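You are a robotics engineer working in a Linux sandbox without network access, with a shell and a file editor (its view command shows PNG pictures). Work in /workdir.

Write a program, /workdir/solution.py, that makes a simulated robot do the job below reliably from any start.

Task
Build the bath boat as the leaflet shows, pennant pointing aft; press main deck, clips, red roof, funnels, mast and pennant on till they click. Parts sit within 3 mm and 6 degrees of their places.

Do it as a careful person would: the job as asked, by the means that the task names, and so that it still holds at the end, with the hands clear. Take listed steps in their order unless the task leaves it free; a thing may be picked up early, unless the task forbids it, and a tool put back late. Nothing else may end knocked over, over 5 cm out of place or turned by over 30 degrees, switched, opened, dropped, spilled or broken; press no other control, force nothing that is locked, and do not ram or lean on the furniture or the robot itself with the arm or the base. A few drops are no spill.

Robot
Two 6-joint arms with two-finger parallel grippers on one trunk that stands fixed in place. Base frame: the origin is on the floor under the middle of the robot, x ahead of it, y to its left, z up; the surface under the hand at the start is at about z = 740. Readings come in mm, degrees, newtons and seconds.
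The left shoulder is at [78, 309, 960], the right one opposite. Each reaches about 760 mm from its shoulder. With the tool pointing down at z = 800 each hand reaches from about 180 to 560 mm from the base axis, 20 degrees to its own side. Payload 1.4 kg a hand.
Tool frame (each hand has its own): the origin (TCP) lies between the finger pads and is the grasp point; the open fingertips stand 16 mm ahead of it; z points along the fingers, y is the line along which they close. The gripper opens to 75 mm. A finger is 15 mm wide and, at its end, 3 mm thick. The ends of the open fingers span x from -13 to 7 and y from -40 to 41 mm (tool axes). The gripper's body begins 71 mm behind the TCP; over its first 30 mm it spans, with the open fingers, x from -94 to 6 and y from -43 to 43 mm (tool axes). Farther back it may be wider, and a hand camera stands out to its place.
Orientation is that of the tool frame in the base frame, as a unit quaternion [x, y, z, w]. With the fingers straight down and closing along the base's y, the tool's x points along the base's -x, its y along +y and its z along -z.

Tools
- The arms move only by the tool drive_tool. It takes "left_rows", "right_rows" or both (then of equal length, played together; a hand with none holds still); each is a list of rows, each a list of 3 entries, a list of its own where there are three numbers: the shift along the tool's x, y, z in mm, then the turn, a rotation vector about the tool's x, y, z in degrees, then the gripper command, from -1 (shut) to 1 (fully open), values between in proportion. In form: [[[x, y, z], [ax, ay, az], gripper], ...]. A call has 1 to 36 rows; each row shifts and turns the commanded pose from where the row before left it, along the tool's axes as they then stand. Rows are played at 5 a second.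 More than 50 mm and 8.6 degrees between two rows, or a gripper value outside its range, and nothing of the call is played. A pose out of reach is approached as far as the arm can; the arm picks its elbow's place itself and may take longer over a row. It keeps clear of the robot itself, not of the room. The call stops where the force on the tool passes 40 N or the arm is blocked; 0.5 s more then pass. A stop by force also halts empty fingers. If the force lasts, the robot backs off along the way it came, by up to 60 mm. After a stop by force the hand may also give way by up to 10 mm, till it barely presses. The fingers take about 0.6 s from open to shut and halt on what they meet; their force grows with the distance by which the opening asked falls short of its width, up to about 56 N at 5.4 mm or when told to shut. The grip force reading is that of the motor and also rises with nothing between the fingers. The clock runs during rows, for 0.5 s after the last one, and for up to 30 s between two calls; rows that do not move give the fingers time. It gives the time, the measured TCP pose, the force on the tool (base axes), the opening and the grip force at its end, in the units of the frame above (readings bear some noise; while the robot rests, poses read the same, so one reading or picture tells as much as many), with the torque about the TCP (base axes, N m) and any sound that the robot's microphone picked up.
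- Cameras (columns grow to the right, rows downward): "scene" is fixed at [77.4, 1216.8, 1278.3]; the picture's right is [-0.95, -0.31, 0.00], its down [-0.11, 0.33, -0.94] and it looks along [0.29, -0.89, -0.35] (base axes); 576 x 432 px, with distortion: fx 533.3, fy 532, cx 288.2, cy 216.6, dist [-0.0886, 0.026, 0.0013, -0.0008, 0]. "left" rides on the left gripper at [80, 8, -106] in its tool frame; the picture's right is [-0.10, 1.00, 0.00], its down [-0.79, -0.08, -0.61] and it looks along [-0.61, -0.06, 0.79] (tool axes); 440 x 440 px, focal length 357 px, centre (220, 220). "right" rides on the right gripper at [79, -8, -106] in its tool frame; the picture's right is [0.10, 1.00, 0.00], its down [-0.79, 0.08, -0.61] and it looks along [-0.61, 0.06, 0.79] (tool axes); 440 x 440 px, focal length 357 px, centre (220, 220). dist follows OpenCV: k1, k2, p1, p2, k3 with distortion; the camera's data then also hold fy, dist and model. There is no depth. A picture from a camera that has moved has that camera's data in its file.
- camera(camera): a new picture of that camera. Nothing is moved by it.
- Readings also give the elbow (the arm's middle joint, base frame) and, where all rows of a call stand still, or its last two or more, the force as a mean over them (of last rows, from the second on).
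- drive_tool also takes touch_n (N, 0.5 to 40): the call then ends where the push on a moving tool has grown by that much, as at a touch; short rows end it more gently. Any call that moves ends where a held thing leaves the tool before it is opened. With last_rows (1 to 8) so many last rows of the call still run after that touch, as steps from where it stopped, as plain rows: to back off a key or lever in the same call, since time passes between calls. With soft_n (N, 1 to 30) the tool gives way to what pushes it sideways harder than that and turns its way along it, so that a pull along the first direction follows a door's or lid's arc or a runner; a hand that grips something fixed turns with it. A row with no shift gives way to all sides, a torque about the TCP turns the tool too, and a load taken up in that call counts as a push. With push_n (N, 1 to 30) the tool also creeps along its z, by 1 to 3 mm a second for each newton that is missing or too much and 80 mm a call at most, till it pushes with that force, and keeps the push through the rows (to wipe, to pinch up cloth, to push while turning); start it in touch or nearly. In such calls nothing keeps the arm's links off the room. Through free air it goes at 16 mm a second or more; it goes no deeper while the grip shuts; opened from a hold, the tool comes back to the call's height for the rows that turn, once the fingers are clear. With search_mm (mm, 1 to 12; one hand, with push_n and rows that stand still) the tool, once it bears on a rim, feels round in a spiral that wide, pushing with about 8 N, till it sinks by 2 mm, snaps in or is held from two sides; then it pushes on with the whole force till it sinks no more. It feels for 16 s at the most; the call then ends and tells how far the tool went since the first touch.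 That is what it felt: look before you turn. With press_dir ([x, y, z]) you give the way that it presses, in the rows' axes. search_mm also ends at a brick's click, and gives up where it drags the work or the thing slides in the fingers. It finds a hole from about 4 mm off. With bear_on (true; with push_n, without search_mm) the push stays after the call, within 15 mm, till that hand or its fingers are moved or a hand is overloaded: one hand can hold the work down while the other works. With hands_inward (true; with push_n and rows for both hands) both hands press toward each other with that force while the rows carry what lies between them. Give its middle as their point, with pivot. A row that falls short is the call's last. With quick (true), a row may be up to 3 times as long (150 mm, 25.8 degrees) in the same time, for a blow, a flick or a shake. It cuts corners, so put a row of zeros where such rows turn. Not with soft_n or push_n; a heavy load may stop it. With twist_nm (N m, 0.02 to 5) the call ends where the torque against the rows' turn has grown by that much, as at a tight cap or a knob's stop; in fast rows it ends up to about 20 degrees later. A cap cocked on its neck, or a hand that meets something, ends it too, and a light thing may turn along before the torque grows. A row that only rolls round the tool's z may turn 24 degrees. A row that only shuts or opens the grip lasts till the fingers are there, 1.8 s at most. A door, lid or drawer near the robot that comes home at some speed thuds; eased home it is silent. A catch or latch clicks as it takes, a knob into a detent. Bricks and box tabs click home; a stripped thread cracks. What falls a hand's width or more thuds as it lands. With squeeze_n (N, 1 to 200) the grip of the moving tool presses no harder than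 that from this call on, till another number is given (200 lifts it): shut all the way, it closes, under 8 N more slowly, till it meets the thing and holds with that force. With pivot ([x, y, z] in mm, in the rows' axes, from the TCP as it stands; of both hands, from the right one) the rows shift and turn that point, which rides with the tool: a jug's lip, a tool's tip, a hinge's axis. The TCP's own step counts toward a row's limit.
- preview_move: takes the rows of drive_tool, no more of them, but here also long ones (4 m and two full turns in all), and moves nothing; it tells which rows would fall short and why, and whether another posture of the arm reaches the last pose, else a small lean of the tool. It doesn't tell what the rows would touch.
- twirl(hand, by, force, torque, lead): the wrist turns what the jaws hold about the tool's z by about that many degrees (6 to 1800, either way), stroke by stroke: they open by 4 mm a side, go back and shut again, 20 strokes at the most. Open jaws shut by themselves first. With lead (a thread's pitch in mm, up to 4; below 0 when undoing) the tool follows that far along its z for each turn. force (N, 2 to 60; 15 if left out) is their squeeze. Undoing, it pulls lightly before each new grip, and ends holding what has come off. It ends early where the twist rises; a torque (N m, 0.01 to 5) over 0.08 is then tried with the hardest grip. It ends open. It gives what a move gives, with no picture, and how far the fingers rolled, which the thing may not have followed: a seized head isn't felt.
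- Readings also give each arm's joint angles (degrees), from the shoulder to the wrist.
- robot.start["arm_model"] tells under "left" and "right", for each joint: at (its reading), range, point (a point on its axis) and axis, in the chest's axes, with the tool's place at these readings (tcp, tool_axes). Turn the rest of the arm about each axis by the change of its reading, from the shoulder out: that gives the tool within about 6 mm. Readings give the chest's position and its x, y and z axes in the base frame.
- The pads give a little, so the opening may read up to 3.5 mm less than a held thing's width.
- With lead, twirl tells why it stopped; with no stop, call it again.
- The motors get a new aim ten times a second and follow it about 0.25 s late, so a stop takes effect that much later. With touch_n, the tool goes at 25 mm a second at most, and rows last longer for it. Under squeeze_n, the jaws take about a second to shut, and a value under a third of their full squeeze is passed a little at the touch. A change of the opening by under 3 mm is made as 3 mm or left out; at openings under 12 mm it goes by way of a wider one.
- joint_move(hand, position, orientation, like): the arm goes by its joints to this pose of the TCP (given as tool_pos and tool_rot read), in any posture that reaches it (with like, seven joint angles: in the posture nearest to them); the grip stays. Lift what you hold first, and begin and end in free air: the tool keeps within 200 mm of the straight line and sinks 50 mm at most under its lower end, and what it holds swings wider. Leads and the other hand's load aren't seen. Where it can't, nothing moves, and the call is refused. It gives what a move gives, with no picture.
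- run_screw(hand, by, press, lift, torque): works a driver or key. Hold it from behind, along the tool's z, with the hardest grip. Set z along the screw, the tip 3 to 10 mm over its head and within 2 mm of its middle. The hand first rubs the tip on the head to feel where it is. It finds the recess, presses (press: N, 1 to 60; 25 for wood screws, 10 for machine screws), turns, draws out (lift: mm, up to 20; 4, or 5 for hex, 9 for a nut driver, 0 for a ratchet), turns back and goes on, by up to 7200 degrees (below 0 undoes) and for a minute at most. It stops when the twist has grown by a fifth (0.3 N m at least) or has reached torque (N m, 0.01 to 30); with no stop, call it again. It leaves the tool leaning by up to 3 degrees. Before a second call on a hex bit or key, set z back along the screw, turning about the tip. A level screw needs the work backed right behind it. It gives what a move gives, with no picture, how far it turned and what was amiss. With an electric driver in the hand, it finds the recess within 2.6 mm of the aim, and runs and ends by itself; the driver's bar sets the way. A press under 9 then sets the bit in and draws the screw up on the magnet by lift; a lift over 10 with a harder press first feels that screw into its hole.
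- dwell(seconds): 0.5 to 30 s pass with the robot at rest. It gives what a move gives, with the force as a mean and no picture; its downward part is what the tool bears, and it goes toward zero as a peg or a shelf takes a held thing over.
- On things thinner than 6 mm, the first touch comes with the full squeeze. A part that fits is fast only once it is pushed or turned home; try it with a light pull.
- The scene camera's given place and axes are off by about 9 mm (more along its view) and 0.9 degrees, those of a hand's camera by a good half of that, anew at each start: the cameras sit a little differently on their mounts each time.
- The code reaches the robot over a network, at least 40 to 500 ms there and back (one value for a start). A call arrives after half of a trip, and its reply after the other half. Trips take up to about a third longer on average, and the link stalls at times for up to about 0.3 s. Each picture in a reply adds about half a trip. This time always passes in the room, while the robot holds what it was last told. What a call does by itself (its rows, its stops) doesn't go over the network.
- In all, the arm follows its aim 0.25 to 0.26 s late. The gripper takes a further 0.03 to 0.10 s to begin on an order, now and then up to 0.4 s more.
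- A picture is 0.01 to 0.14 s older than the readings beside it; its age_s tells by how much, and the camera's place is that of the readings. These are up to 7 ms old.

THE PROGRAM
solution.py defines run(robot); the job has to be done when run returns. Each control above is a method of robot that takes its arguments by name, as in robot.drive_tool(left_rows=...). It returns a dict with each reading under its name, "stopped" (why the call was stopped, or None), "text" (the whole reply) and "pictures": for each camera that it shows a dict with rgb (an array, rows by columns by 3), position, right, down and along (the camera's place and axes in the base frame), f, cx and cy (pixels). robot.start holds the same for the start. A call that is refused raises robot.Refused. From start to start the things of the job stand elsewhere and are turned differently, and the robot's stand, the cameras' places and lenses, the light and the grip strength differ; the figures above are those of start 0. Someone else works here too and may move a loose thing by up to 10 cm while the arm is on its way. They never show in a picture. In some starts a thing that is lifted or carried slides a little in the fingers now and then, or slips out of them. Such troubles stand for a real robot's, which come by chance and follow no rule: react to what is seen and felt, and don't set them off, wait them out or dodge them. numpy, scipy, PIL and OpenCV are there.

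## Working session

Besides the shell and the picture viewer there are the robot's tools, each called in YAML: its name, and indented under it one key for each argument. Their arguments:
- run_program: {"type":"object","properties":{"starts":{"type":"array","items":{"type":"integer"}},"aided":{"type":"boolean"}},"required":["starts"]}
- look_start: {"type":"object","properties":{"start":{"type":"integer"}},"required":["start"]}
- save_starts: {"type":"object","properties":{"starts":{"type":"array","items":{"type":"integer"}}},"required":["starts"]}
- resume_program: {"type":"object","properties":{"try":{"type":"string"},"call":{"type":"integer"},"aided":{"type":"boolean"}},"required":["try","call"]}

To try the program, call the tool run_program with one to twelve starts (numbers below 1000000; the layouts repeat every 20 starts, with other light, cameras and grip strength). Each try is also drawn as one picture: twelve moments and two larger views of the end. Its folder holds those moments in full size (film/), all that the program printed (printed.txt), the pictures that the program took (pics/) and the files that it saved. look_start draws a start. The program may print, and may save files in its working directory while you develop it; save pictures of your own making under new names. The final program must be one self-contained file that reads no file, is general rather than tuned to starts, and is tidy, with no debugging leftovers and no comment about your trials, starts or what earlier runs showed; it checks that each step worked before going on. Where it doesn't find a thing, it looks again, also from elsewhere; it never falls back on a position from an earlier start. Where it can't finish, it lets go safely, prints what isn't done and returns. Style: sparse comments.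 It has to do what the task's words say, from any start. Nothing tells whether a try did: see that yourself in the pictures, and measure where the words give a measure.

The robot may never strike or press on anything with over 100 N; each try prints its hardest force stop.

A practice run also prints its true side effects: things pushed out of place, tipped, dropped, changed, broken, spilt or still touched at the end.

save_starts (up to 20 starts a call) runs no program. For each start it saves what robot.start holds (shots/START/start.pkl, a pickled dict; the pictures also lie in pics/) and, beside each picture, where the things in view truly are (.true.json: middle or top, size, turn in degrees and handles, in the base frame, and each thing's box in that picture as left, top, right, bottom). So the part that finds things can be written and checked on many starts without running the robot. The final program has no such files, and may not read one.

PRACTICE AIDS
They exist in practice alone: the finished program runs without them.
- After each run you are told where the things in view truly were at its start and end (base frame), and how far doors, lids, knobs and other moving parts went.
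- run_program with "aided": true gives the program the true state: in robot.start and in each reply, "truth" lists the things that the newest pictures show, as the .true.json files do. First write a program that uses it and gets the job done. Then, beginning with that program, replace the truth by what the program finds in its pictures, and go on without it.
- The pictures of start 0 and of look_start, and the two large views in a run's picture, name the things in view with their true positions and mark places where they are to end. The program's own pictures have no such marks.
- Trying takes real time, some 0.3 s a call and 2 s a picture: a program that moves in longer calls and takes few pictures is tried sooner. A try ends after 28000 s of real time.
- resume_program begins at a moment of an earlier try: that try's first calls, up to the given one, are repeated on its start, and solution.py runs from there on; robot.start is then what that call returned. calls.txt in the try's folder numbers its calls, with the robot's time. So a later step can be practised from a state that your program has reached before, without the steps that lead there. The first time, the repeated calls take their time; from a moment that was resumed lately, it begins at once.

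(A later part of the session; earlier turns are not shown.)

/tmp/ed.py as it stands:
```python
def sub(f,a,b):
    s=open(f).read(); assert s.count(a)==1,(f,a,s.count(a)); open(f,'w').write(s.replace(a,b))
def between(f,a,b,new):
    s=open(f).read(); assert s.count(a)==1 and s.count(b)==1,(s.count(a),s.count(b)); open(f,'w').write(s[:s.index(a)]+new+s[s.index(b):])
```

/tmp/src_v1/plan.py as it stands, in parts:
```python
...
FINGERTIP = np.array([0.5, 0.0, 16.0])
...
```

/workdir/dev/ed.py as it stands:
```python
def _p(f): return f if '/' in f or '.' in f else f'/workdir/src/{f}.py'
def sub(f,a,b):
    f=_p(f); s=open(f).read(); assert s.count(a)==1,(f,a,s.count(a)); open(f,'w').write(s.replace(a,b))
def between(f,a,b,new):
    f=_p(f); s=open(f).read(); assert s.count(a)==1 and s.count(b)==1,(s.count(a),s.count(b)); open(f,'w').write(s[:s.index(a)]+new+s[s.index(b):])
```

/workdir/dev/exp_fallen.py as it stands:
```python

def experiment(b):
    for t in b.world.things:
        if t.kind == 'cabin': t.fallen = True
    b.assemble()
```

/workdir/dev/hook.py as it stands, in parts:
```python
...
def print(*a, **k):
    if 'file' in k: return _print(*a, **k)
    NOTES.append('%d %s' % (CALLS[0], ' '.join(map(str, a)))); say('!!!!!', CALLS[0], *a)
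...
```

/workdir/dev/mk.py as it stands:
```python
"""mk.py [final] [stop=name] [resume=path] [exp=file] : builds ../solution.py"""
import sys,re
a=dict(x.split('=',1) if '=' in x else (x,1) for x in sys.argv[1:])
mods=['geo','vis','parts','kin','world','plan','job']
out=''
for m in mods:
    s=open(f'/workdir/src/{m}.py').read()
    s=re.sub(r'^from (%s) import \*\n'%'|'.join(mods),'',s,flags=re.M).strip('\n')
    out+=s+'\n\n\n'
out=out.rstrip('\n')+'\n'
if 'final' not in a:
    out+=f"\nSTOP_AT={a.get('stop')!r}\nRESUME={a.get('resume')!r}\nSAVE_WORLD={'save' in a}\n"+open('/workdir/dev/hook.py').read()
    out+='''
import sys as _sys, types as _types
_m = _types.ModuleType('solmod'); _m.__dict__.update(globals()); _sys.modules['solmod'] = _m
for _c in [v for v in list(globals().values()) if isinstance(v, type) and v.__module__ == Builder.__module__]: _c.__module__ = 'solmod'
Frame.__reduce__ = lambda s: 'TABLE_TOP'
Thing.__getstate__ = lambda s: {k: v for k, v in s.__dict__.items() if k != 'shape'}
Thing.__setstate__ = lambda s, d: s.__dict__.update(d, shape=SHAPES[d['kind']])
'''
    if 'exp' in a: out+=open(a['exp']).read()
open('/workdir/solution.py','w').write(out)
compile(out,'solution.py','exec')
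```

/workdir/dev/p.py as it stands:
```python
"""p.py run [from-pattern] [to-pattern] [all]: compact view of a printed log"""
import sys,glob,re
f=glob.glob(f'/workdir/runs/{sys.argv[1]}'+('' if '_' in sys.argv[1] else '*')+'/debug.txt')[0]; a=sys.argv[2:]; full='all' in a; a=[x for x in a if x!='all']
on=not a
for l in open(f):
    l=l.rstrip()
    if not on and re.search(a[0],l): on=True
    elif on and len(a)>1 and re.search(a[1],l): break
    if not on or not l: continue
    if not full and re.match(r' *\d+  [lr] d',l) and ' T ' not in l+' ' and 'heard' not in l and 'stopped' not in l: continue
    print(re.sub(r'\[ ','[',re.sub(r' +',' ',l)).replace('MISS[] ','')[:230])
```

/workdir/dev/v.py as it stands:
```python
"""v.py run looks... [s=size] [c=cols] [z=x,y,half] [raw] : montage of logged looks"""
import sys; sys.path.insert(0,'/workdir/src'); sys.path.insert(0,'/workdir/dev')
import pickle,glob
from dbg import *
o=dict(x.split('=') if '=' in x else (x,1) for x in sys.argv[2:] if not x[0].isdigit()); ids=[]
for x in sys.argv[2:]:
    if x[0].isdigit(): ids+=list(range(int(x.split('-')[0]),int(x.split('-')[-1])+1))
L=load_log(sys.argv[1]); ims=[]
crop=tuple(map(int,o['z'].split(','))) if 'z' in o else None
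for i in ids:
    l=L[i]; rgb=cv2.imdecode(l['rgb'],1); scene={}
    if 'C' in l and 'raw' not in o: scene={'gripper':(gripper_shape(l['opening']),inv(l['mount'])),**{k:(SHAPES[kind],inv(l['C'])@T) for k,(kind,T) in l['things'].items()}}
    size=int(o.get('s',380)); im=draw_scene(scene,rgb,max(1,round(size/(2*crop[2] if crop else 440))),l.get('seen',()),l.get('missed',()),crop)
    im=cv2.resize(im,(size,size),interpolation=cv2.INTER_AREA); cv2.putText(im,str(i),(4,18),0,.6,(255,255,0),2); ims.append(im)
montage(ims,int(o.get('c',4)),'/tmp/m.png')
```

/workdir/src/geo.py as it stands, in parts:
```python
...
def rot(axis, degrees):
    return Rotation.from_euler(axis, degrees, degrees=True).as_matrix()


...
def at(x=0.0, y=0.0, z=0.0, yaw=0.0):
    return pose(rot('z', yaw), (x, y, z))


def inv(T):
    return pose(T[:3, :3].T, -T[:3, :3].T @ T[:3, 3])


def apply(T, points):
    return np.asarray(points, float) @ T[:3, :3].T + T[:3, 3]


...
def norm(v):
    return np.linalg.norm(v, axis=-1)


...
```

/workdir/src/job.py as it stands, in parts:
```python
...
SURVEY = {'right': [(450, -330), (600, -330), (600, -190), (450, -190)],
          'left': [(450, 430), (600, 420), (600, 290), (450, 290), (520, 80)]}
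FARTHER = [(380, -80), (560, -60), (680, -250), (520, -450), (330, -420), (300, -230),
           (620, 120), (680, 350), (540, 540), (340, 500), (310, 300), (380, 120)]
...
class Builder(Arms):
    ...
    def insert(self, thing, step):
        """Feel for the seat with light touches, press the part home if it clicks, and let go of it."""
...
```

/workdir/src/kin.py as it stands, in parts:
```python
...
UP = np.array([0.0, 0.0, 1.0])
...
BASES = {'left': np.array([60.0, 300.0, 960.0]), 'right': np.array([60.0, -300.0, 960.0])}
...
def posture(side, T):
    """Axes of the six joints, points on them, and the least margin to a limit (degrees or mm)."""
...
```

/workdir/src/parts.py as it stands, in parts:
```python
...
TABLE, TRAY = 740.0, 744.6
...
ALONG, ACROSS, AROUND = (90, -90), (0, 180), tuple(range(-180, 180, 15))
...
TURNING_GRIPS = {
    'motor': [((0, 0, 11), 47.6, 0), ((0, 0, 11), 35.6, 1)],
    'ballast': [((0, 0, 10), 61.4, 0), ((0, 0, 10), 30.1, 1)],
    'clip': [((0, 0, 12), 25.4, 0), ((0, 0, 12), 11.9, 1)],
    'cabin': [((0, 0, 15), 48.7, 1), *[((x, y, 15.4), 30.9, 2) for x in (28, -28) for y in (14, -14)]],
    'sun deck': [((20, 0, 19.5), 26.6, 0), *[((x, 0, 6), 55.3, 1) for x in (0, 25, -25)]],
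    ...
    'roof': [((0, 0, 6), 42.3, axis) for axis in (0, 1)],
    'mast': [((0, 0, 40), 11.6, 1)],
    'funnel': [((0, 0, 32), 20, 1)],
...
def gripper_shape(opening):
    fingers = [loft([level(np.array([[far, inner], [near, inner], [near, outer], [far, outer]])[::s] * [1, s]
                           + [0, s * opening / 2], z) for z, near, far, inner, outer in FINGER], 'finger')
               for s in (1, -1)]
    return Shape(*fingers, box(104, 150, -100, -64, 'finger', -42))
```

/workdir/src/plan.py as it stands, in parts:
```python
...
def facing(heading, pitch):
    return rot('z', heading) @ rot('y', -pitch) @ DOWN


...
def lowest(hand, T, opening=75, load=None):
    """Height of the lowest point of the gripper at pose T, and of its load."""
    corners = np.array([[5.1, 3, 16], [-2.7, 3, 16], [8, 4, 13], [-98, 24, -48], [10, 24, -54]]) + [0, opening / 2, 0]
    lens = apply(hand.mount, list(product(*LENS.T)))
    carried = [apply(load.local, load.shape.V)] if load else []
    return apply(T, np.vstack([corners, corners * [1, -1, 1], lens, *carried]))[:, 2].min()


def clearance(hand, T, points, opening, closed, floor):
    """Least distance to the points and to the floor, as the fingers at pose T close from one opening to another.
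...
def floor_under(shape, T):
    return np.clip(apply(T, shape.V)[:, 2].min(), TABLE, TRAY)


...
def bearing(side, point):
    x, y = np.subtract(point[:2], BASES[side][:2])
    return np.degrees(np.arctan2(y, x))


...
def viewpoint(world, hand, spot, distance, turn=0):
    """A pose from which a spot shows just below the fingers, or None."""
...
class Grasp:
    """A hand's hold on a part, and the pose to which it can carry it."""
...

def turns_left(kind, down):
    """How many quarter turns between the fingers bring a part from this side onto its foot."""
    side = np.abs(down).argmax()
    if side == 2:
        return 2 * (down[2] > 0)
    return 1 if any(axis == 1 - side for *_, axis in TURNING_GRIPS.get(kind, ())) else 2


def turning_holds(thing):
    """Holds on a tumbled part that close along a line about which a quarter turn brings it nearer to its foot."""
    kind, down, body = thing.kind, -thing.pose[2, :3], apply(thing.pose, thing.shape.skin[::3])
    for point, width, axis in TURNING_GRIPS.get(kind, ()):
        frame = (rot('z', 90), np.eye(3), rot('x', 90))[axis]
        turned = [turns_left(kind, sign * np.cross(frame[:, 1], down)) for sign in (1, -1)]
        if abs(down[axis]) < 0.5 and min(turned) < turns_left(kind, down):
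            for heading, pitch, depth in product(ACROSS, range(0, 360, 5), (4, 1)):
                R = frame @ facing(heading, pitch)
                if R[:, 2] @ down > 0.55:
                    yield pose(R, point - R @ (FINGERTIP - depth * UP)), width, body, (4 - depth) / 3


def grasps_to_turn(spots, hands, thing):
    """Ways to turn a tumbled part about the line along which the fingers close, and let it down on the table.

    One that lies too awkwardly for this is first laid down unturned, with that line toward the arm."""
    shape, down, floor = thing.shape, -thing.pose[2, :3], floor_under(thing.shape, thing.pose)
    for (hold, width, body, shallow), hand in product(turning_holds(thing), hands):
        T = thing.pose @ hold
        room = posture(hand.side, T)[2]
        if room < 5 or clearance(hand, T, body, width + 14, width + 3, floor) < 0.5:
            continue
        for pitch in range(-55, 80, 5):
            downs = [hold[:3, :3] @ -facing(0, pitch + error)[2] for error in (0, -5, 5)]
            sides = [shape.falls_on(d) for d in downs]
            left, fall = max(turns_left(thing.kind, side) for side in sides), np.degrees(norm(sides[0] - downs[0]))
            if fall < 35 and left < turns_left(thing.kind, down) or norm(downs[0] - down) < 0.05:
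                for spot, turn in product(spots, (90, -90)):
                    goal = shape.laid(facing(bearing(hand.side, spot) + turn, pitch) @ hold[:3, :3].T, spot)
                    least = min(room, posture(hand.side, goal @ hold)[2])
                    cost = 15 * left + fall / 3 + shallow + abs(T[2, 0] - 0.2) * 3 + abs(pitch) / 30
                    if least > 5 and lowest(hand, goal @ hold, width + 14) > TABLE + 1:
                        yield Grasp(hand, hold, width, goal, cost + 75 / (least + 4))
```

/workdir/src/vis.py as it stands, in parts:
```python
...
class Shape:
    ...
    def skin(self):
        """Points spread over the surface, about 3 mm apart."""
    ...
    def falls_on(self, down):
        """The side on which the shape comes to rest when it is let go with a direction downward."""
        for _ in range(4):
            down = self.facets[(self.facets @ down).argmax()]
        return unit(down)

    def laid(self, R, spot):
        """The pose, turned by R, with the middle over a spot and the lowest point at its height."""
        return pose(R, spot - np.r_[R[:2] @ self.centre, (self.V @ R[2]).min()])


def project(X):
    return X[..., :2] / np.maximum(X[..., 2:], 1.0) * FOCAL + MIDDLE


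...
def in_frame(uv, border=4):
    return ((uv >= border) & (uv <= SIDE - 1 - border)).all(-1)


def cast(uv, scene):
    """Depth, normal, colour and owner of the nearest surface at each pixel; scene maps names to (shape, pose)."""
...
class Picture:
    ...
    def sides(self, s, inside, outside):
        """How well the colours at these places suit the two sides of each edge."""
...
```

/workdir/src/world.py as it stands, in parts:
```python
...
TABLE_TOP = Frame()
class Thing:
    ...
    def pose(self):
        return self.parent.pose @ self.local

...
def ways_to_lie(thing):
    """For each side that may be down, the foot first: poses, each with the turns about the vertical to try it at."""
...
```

```bash
cd /workdir; python3 - <<'E'
import sys; sys.path.insert(0,'/workdir/dev')
from ed import *
between('plan',"            left, fall = max(turns_left","                    goal = shape.laid(facing",'''            left, fall = max(turns_left(thing.kind, side) for side in sides), np.degrees(norm(sides[0] - downs[0]))
            elsewhere = [spot for spot in spots if norm(spot - thing.centre) > 60 and norm(downs[0] - down) < 0.05]
            for spot in spots if fall < 35 and left < turns_left(thing.kind, down) else elsewhere:
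                for turn in (90, -90, 70, -70):
''')
sub('plan',"cost = 15 * left + fall / 3 + shallow + abs(T[2, 0] - 0.2) * 3 + abs(pitch) / 30","cost = 20 * left + fall / 3 + shallow + abs(T[2, 0] - 0.2) * 3 + abs(pitch) / 30 - abs(turn) / 10")
E
export OMP_NUM_THREADS=1 OPENBLAS_NUM_THREADS=1; cat >> dev/turn.py <<'E'
if 0:
    pass
E
python3 dev/turn.py 20 'sun deck' cabin funnel 2>&1 | cut -c1-120
python3 - <<'E'
import sys; sys.argv=['x','20']; exec(open('/workdir/dev/turn.py').read())
t=[t for t in w.things if t.kind=='sun deck'][0]; c=t.centre; t.fallen=True
t.local=at(c[0],c[1],2.3,20)@ways_to_lie(t)[2][0][0]
H=list(turning_holds(t)); print(len(H), t.centre)
for hold,width,body,sh in H[::3]:
    T=t.pose@hold; print(hold[:3,2].round(2),[round(posture(h.side,T)[2]) for h in hands], round(clearance(hands[1],T,body,width+14,width+3,744.6),1))
E
```

```text
sun deck down [-1. -0. -0.]
     right pitch 54->-29 at [23.  0.  3.] goal [ 300. -299.  744.] down [-0.1 -0.  -1. ] cost -1.7 1.2s
sun deck down [-0. -1. -0.]
    NONE 0.0s
sun deck down [-0.  1. -0.]
    NONE 0.0s
sun deck down [ 0.1 -0.   1. ]
     right pitch 33->35 at [-27.   0.   9.] goal [ 300. -301.  764.] down [ 0.1 -0.   1. ] cost 38.7 1.3s
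     right pitch -36->54 at [-22.   0.   9.] goal [ 296. -311.  782.] down [ 1.  -0.  -0.1] cost 23.9 1.1s
     right pitch -44->39 at [-22.   0.   3.] goal [ 300. -301.  744.] down [ 0.1 -0.  -1. ] cost 1.5 1.9s
sun deck down [ 1. -0. -0.]
     right pitch 29->29 at [-22.   0.   8.] goal [ 300. -312.  782.] down [ 1. -0. -0.] cost 38.6 0.2s
     right pitch -45->39 at [-22.   0.   3.] goal [ 300. -301.  744.] down [ 0.1 -0.  -1. ] cost 1.5 2.1s
cabin down [ 0. -0.  1.]
     left pitch 49->-40 at [-3.  0. 18.] goal [295. 404. 778.] down [-1. -0.  0.] cost 17.1 0.3s
     left pitch -30->50 at [-3.  0. 13.] goal [540.  53. 747.] down [-0.2  0.  -1. ] cost 2.7 2.7s
cabin down [-0.  1. -0.]
     left pitch 49->-39 at [-25. -11.  15.] goal [314. 395. 778.] down [ 1. -0.  0.] cost 17.1 1.2s
     left pitch 9->-45 at [ 4. -0. 14.] goal [297. 398. 762.] down [ 0.6 -0.  -0.8] cost 8.9 0.2s
cabin down [ 1. -0. -0.]
     left pitch 0->55 at [ 4.  0. 15.] goal [541.  59. 762.] down [ 0.6 -0.  -0.8] cost 10.7 0.2s
funnel down [ 1. -0. -0.]
     right pitch 15->14 at [ 1.  0. 32.] goal [ 300. -333.  750.] down [ 1. -0. -0.] cost 18.9 0.3s
     right pitch -34->54 at [ 1.  0. 31.] goal [490.  50. 740.] down [-0. -0. -1.] cost 1.3 1.0s
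92 [ 639.5 -171.9  772.4]
[-0.  -0.6  0.8] [-39, -95] -18.5
[-0.  -0.6  0.8] [-44, -90] -7.2
[-0.  -0.8  0.6] [-66, -82] -6.6
[-0.  -0.8  0.6] [-77, -79] -6.8
[-0.  -0.9  0.4] [-107, -75] -7.2
[-0.  -0.9  0.3] [-122, -75] -6.4
[-0.  -1.   0.2] [-157, -74] -6.9
[-0.  -1.   0.1] [-175, -76] -5.8
[-0.  -1.  -0.1] [-212, -79] -6.0
[-0.  -1.  -0.2] [-232, -82] -5.0
[-0.  -0.9 -0.3] [-269, -89] -4.9
[-0.  -0.9 -0.4] [-289, -95] -2.9
[-0.  -0.8 -0.6] [-324, -105] -1.3
[-0.  -0.8 -0.6] [-344, -113] 1.1
[-0.  -0.6 -0.8] [-375, -128] 1.1
[-0.  -0.6 -0.8] [-393, -138] 1.1
[-0.  -0.6 -0.8] [-428, -153] -9.1
[-0.  -0.7 -0.7] [-417, -146] 1.1
[-0.  -0.8 -0.6] [-388, -129] -1.1
[-0.  -0.9 -0.5] [-374, -123] 0.2
[-0.  -0.9 -0.3] [-340, -110] -1.0
[-0.  -1.  -0.3] [-324, -104] -0.5
[-0.  -1.  -0.1] [-287, -94] -0.8
[-0. -1. -0.] [-269, -90] -0.7
[-0.  -1.   0.2] [-231, -82] -4.5
[-0.  -1.   0.3] [-212, -79] -5.2
[-0.  -0.9  0.4] [-174, -75] -6.7
[-0.  -0.9  0.5] [-155, -74] -6.2
[-0.  -0.8  0.6] [-120, -74] -7.2
[-0.  -0.7  0.7] [-102, -75] -6.6
[-0.  -0.6  0.8] [-73, -80] -7.1
```

```bash
cd /workdir; python3 - <<'E'
import sys; sys.path.insert(0,'/workdir/dev')
from ed import *
s=open('src/plan.py').read()
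s=s[:s.index('def turns_left')]+'''def turns_left(kind, down):
    """How many quarter turns between the fingers bring a part from this side onto its foot."""
    side = np.abs(down).argmax()
    if side == 2:
        return 2 * (down[2] > 0)
    return 1 if any(axis == 1 - side for *_, axis in TURNING_GRIPS.get(kind, ())) else 2


def turning_holds(thing):
    """Holds from above on a tumbled part, with width and cost; the closing line should be one worth turning about."""
    kind, down = thing.kind, -thing.pose[2, :3]
    for point, width, axis in TURNING_GRIPS.get(kind, ()):
        frame = (rot('z', 90), np.eye(3), rot('x', 90))[axis]
        futile = min(turns_left(kind, sign * np.cross(frame[:, 1], down)) for sign in (1, -1)) >= turns_left(kind, down)
        for heading, pitch, depth in product(ACROSS, range(0, 360, 5), (4, 1)):
            R = frame @ facing(heading, pitch)
            if abs(down[axis]) < 0.5 and R[:, 2] @ down > 0.55:
                yield pose(R, point - R @ (FINGERTIP - depth * UP)), width, 10 * futile - depth / 3


def grasps_to_turn(spots, hands, thing):
    """Ways to turn a tumbled part about the line along which the fingers close, and let it down on the table.

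    One that lies too awkwardly for this is first laid down unturned, with that line toward the arm."""
    shape, down, floor = thing.shape, -thing.pose[2, :3], floor_under(thing.shape, thing.pose)
    body = apply(thing.pose, shape.skin[::3])
    for (hold, width, awkward), hand in product(turning_holds(thing), hands):
        T = thing.pose @ hold
        room = posture(hand.side, T)[2]
        if room < 5 or clearance(hand, T, body, width + 14, width + 3, floor) < 0.5:
            continue
        for pitch in range(-55, 80, 5):
            downs = [hold[:3, :3] @ -facing(0, pitch + error)[2] for error in (0, -5, 5)]
            sides = [shape.falls_on(d) for d in downs]
            left, fall = max(turns_left(thing.kind, side) for side in sides), np.degrees(norm(sides[0] - downs[0]))
            gains = fall < 35 and left < turns_left(thing.kind, down)
            elsewhere = [spot for spot in spots if norm(spot - thing.centre) > 60 and norm(downs[0] - down) < 0.05]
            cost = 20 * left + fall / 3 + awkward + 3 * abs(T[2, 0] - 0.2) + abs(pitch) / 30
            for spot, turn in product(spots if gains else elsewhere, (90, -90, 70, -70)):
                goal = shape.laid(facing(bearing(hand.side, spot) + turn, pitch) @ hold[:3, :3].T, spot)
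                least = min(room, posture(hand.side, goal @ hold)[2])
                if least > 5 and lowest(hand, goal @ hold, width + 14) > TABLE + 1:
                    yield Grasp(hand, hold, width, goal, cost + 2 * (abs(turn) < 90) + 75 / (least + 4))
'''
open('src/plan.py','w').write(s)
between('parts',"    'motor': [((0, 0, 11), 47.6, 0)","    'mast': [((0, 0, 40)",'''    'motor': [((0, 0, 11), width, axis) for axis, width in enumerate((47.6, 35.6, 22.6))],
    'ballast': [((0, 0, 10), width, axis) for axis, width in enumerate((61.4, 30.1, 19.7))],
    'wheelhouse': [((0, 0, 13.5), width, axis) for axis, width in enumerate((35.5, 35.5, 27))],
    'roof': [((0, 0, 6), width, axis) for axis, width in enumerate((42.3, 42.3, 12))],
    'clip': [((0, 0, 12), width, axis) for axis, width in enumerate((25.4, 11.9))],
    'cabin': [((0, 0, 15), 48.7, 1), *[((x, y, 15.4), 30.9, 2) for x in (28, -28) for y in (14, -14)]],
    'sun deck': [((20, 0, 19.5), 26.6, 0), *[((x, 0, 6), 55.3, 1) for x in (0, 25, -25)],
                 *[((x, y, 6), 12.2, 2) for x in (34, -34) for y in (21, -21)]],
    'life ring': [((0, 0, 4.6), 32.6, 1)],
''')
E
export OMP_NUM_THREADS=1 OPENBLAS_NUM_THREADS=1; for a in 20 70; do python3 dev/turn.py $a 'sun deck' wheelhouse 2>&1 | cut -c1-120; done; python3 dev/mk.py resume=/workdir/runs/034_start49/ck_267.pkl exp=dev/exp_fallen.py stop='sun deck'
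```

```text
sun deck down [-1. -0. -0.]
     right pitch 54->-29 at [23.  0.  3.] goal [ 300. -299.  744.] down [-0.1 -0.  -1. ] cost 5.9 1.1s
sun deck down [-0. -1. -0.]
     right pitch 24->24 at [-32.  17.   6.] goal [ 311. -296.  768.] down [-0. -1.  0.] cost 35.9 0.2s
    NONE 0.7s
sun deck down [-0.  1. -0.]
     right pitch 24->25 at [-32. -17.   6.] goal [ 311. -304.  768.] down [ 0.  1. -0.] cost 35.9 0.2s
    NONE 0.7s
sun deck down [ 0.1 -0.   1. ]
     right pitch 33->35 at [-27.   0.   9.] goal [ 300. -301.  764.] down [ 0.1 -0.   1. ] cost 46.4 1.3s
     right pitch -36->54 at [-22.   0.   9.] goal [ 296. -311.  782.] down [ 1.  -0.  -0.1] cost 31.6 1.1s
     right pitch -44->39 at [-22.   0.   3.] goal [ 300. -301.  744.] down [ 0.1 -0.  -1. ] cost 9.2 2.1s
sun deck down [ 1. -0. -0.]
     right pitch 29->29 at [-22.   0.   8.] goal [ 300. -312.  782.] down [ 1. -0. -0.] cost 46.3 0.3s
     right pitch -45->39 at [-22.   0.   3.] goal [ 300. -301.  744.] down [ 0.1 -0.  -1. ] cost 9.2 2.3s
wheelhouse down [ 0. -0.  1.]
     right pitch 35->-40 at [-1.  0. 14.] goal [ 300. -287.  764.] down [-1.  -0.   0.3] cost 32.1 1.8s
     right pitch -35->50 at [-3.  0. 11.] goal [490.  49. 742.] down [-0.1  0.  -1. ] cost 8.1 1.4s
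wheelhouse down [ 1. -0. -0.]
     right pitch 25->25 at [ 4.  0. 15.] goal [497. -31. 758.] down [ 1. -0. -0.] cost 25.1 0.2s
     left pitch 30->-35 at [ 3. -0. 12.] goal [298. 395. 748.] down [ 0.4 -0.  -0.9] cost 11.9 4.8s
sun deck down [-1. -0. -0.]
     right pitch 54->-29 at [23.  0.  3.] goal [ 300. -299.  744.] down [-0.1 -0.  -1. ] cost 7.4 1.1s
sun deck down [-0. -1. -0.]
     right pitch 39->40 at [-31.  18.   6.] goal [ 311. -296.  768.] down [ 0. -1.  0.] cost 38.0 0.8s
    NONE 0.8s
sun deck down [-0.  1. -0.]
     right pitch 44->-40 at [20.  3. 17.] goal [ 300. -299.  742.] down [ 0.   0.1 -1. ] cost 7.1 0.8s
sun deck down [ 0.1 -0.   1. ]
     right pitch 48->49 at [-26.   0.   7.] goal [ 300. -301.  764.] down [ 0.1 -0.   1. ] cost 54.9 1.9s
     right pitch 43->-55 at [22.  0.  9.] goal [ 300. -288.  782.] down [-1.  -0.  -0.1] cost 28.5 1.1s
     right pitch -45->39 at [22.  0.  3.] goal [ 300. -301.  744.] down [-0.1  0.  -1. ] cost 9.2 2.3s
sun deck down [ 1. -0. -0.]
     right pitch 29->29 at [-31.  19.   6.] goal [ 311. -304.  782.] down [ 1.  0. -0.] cost 36.3 0.4s
     right pitch 14->-45 at [-21.  -0.   5.] goal [ 300. -294.  761.] down [ 0.5 -0.  -0.9] cost 14.3 1.2s
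wheelhouse down [ 0. -0.  1.]
     right pitch 30->-40 at [-0. -0. 14.] goal [ 300. -287.  766.] down [-0.  -0.9  0.3] cost 31.7 1.8s
     right pitch -35->50 at [-0. -3. 11.] goal [490.  49. 742.] down [-0.  -0.1 -1. ] cost 8.1 1.4s
wheelhouse down [ 1. -0. -0.]
     right pitch 29->29 at [ 3. -2. 14.] goal [ 314. -300.  758.] down [ 1.  0. -0.] cost 35.9 0.3s
     right pitch 0->0 at [ 4. -0. 14.] goal [497. -31. 758.] down [ 1. -0.  0.] cost 22.6 0.7s
     left pitch 30->-35 at [ 3. -0. 12.] goal [298. 395. 748.] down [ 0.4 -0.  -0.9] cost 11.9 4.9s
```

resume_program:
  try: "034_start49"
  call: 267

```text
start 49: the program ran to its end; ended at 1152 s after 453 calls; force stops 0; side effects: none; picture: runs/037_start49/film.png
truly, at the start (base frame, mm): boat hull middle [555.0, 66.0, 762.0], turned -87.0 degrees; clockwork motor middle [423.0, 365.0, 757.0], turned -90.0 degrees; paddle wheel middle [450.0, 272.0, 775.0], turned -90.0 degrees; saloon cabin middle [500.0, 450.0, 760.0], turned -90.0 degrees; sun deck middle [645.0, -170.0, 757.0], turned -90.0 degrees; wheelhouse middle [645.0, -265.0, 758.0], turned -90.0 degrees; life ring middle [570.0, -340.0, 749.0], turned -90.0 degrees; funnel crown middle [495.0, -150.0, 752.0], turned -90.0 degrees; funnel crown middle [495.0, -210.0, 752.0], turned -90.0 degrees; blue sailor middle [423.0, -330.0, 767.0], turned -90.0 degrees; green sailor middle [423.0, -160.0, 767.0], turned -90.0 degrees; orange sailor middle [423.0, -245.0, 767.0], turned -90.0 degrees; boat deck middle [627.0, 363.0, 755.0], turned -90.0 degrees; axle clip middle [530.0, 385.0, 756.0], turned -90.0 degrees; axle clip middle [530.0, 325.0, 756.0], turned -90.0 degrees; wheelhouse roof middle [645.0, -340.0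, 751.0], turned -90.0 degrees
truly, at the end (base frame, mm): 
322 Trouble: the cabin is not to be seen
389 Trouble: the cabin is not to be seen
455 Trouble: the cabin is not to be seen
521 Trouble: the cabin is not to be seen
587 Trouble: the cabin is not to be seen
653 Trouble: the cabin is not to be seen
719 Trouble: the cabin is not to be seen
720 Not fitted: cabin, sun deck, life ring, wheelhouse, roof, orange sailor, green sailor, blue sailor, mast, port funnel, starboard funnel,
named 7 calls 720 looks 189 real 754 cpu 203
```

```bash
cd /workdir; python3 dev/p.py 037_start49 267 300 | cut -c1-160 | head -24; python3 dev/v.py 037_start49 0 1 2 3 4 5 s=1 c=3 raw
```

```text
===== cabin call 267 t 315.3
 269 LOOK#0 l MISS['cabin 7'] 0.9s
 271 LOOK#1 l 1.0s
 273 LOOK#2 l 0.4s
 275 LOOK#3 l 0.4s
 277 LOOK#4 l 0.4s
 279 LOOK#5 l 0.7s
 281 LOOK#6 l 1.2s
 283 LOOK#7 l hull:79 wheel:82 clip:84 0.4s
 285 LOOK#8 l 0.7s
 287 LOOK#9 l 0.2s
 289 LOOK#10 l 1.2s
 291 LOOK#11 l 0.3s
 293 LOOK#12 l hull:76 wheel:86 deck:84 clip:67 clip:74 1.6s
 295 LOOK#13 l 2.2s
 297 LOOK#14 l sun:90 0.5s
 299 LOOK#15 l hull:77 deck:75 wheel:82 sun:91 clip:80 clip:79 green:80 1.7s
```

View /tmp/m.png

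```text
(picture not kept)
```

```bash
cd /workdir; cat dev/v.py; python3 dev/v.py 037_start49 0 1 2 3 4 6 c=3 raw
```

```text
"""v.py run looks... [s=size] [c=cols] [z=x,y,half] [raw] : montage of logged looks"""
import sys; sys.path.insert(0,'/workdir/src'); sys.path.insert(0,'/workdir/dev')
import pickle,glob
from dbg import *
o=dict(x.split('=') if '=' in x else (x,1) for x in sys.argv[2:] if not x[0].isdigit()); ids=[]
for x in sys.argv[2:]:
    if x[0].isdigit(): ids+=list(range(int(x.split('-')[0]),int(x.split('-')[-1])+1))
L=load_log(sys.argv[1]); ims=[]
crop=tuple(map(int,o['z'].split(','))) if 'z' in o else None
for i in ids:
    l=L[i]; rgb=cv2.imdecode(l['rgb'],1); scene={}
    if 'C' in l and 'raw' not in o: scene={'gripper':(gripper_shape(l['opening']),inv(l['mount'])),**{k:(SHAPES[kind],inv(l['C'])@T) for k,(kind,T) in l['things'].items()}}
    size=int(o.get('s',380)); im=draw_scene(scene,rgb,max(1,round(size/(2*crop[2] if crop else 440))),l.get('seen',()),l.get('missed',()),crop)
    im=cv2.resize(im,(size,size),interpolation=cv2.INTER_AREA); cv2.putText(im,str(i),(4,18),0,.6,(255,255,0),2); ims.append(im)
montage(ims,int(o.get('c',4)),'/tmp/m.png')
```

View /workdir/runs/037_start49/film.png

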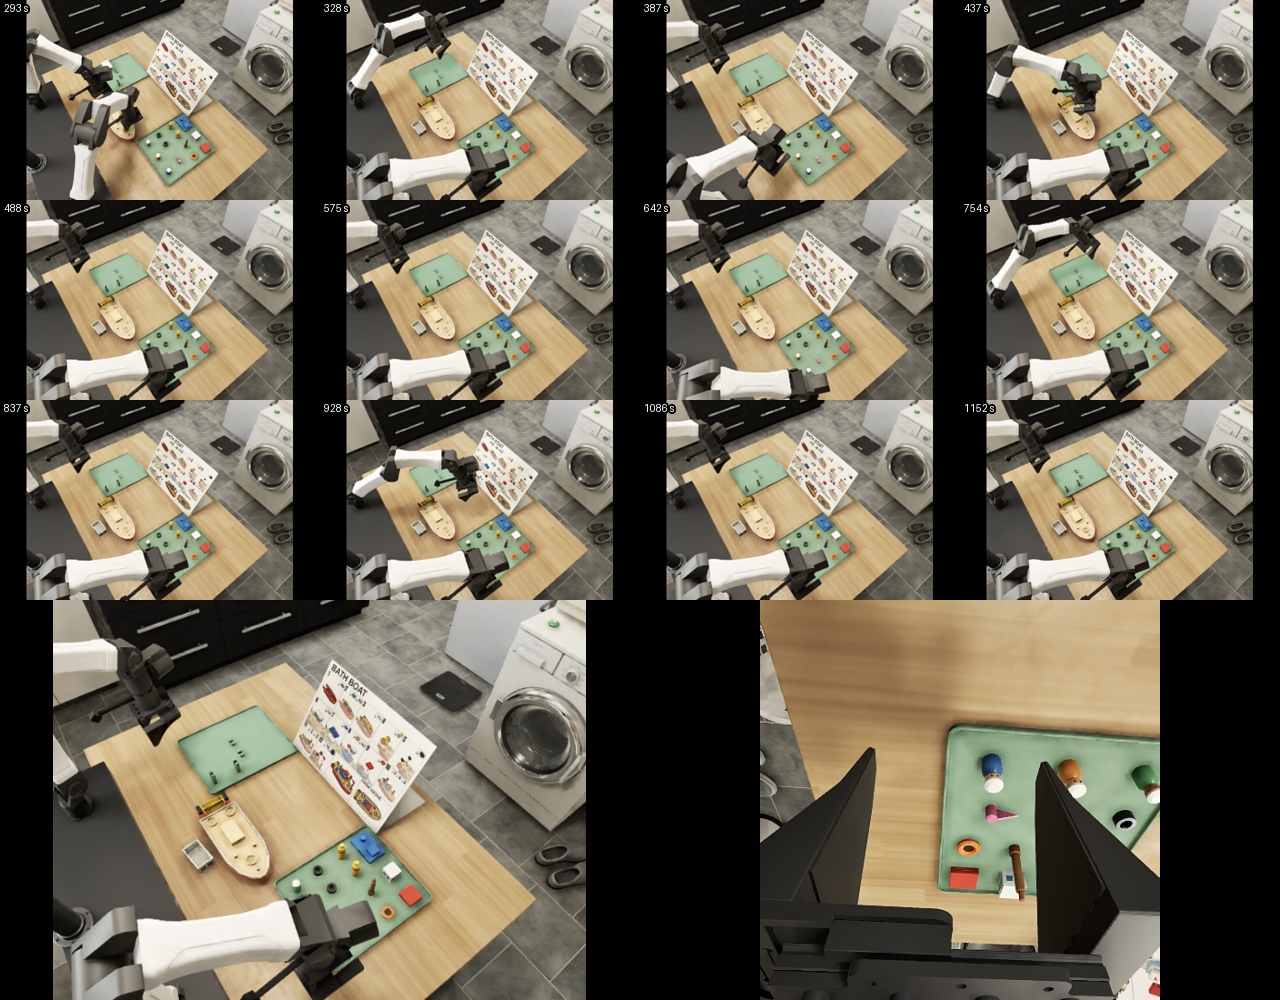

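```bash
cd /workdir; export OMP_NUM_THREADS=1 OPENBLAS_NUM_THREADS=1; cat > dev/cover.py <<'E'
import sys; sys.argv=['x','20']; exec(open('/workdir/dev/turn.py').read())
import cv2
xs,ys=np.meshgrid(np.arange(160,800,8),np.arange(-600,620,8)); P=np.c_[xs.ravel(),ys.ravel(),np.full(xs.size,755)].astype(float)
cnt=np.zeros(len(P))
for t in w.things:
    if t.parent is TABLE_TOP and t is not w.hull: t.trust=1
for spot in SURVEY['left']+SURVEY['right']+FARTHER:
    h=min(hands,key=lambda h:norm(BASES[h.side][:2]-spot)); T=viewpoint(w,h,np.r_[spot,TRAY],270)
    if T is None: print('no view',spot); continue
    C=inv(T@h.mount); ok=np.ones(len(P),bool)
    for d in ((20,0,0),(-20,0,0),(0,20,0),(0,-20,0)):
        X=apply(C,P+d); uv=project(X); ok&=in_frame(uv)&(X[:,2]<420)&(X[:,2]>0)&(cast(uv,{'g':(gripper_shape(75),inv(h.mount))})[0]>1e4)
    cnt+=ok
G=cnt.reshape(xs.shape)
for i in range(xs.shape[1]-1,-1,-4): print('%4d '%xs[0,i]+''.join(' .:oO#######'[int(c)] for c in G[::-2,i]))
print('     y from 616 to -600, 16 per char')
E
python3 dev/cover.py
```

```text
 792      ....   :o::.::::.::.:... .....     ....     ::::.....  ..:::            
 760       :::::.oo::.::::o:ooo..  ....::.....:.::::...:::..:::::.:::             
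 728   ...  :::oOO:::.:::ooo:oo:.. .::::::o:... .:::ooo:::..:::oo:::. .... .      
 696 ::....  ::oOOo:::::oooo:o:..:::::::OOo:::.. .ooO#oo::...:Oo::::  ...::...... 
 664 .::::.  .:oo#Oo:OOOooO::o:..oo::.:oooOOoooo::.:oo#OOo:.:ooOo::. ...:::.....  
 632 ...ooooo:oOO#OoooOOO#Ooooooooo:..::ooooOOOOO::ooOOOOoooOOO#oo:::.::::.....   
 600 ....ooooooOooo:::ooOo::::ooOoo:.::O::ooooOoooooOoo:o:::ooooooo::.:::.....    
 568 .....ooooooO#o:::oOOo:::::::::oOO#ooO#Oo:.::ooooO#oo:::.:ooooooo:::...:.     
 536 ..:::::::::oOo. ..:::.... .:.:::Ooo##OOOO:.:oOOoO:::.   :::::::..:::::.. ....
 504 ooo:::.::...oo::oooo:::::o.:.:::oooOO##OOOO:...:::oooo ::o..:::..:ooo:::::.. 
 472 ::o::::....::o::oooo:::::::::....OOoooO#Ooo. :oooo:oooo::o:.....:::o::::::   
 440 ...::::::.o::o::oooo:::::::::..:::..ooo:.::::oooooo:ooo::o:::...::::.....    
 408 .....:::::ooo:.  :::::::::::.:::..... .....:::OOOoo::::..::oo.:::::.....     
 376   .........:::. ........  .:o::......o:::::::o:::......   :::.........       
 344  ...........:::..............:..::::::::oo:...   .........:::..........  ....
 312 ........... .................   ....:::...::... ...........::..............  
 280 ........     ...............       .    ..  ...............      ........    
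 248    .                                          ........                       
 216                                                 .                            
 184                                                                              
     y from 616 to -600, 16 per char
```

```bash
cd /workdir; wc -l src/*; ls dev runs
```

```text
# Notes (dev only)
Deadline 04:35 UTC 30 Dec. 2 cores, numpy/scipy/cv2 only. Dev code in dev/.
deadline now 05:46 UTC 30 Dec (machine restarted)
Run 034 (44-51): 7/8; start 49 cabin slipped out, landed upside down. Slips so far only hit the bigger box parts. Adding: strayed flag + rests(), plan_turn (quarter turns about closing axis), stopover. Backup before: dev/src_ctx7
  102 src/geo.py
  548 src/job.py
   52 src/kin.py
  177 src/parts.py
  235 src/plan.py
  270 src/vis.py
  469 src/world.py
 1853 total
dev:
berth.py
cover.py
crop.py
dbg.py
e_side.py
ed.py
exp
exp_fallen.py
exp_slip.py
exp_tamp.py
hook.py
lm.py
mk.py
mkexp.sh
mont.py
old
p.py
q.sh
r1.py
refine.py
src_ctx4
src_ctx5
src_ctx7
t1.py
t10.py
t11.py
t1_0.pkl
t2.py
t5.py
t6.py
t7.py
t8.py
t9.py
tc.py
td.py
te.py
tg.py
tm.py
tr.py
ts.py
turn.py
v.py
z.py

runs:
002_start1
003_start0
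004_start1
005_start3
006_start0
007_start0
007_start10
007_start2
007_start4
007_start9
008_start0
009_start0
010_start0
011_start0
012_start0
013_start0
014_start0
014_start1
014_start2
014_start3
015_start24
015_start25
015_start26
015_start27
015_start28
015_start29
015_start30
015_start31
015_start32
015_start33
015_start34
015_start35
016_start0
016_start1
016_start2
016_start3
016_start4
016_start5
016_start6
016_start7
017_start0
018_start0
019_start0
019_start1
019_start2
020_start0
020_start2
021_start0
021_start2
021_start4
021_start6
022_start2
023_start0
023_start2
023_start3
023_start4
023_start6
023_start7
024_start4
024_start7
025_start7
026_start7
027_start11
027_start12
027_start13
027_start14
027_start15
027_start16
027_start17
027_start8
028_start15
029_start8
030_start18
030_start19
030_start20
030_start21
030_start22
030_start23
030_start36
030_start52
031_start19
032_start23
033_start1
033_start12
033_start18
033_start7
034_start44
034_start45
034_start46
034_start47
034_start48
034_start49
034_start50
034_start51
035_start49
036_start49
037_start49
```

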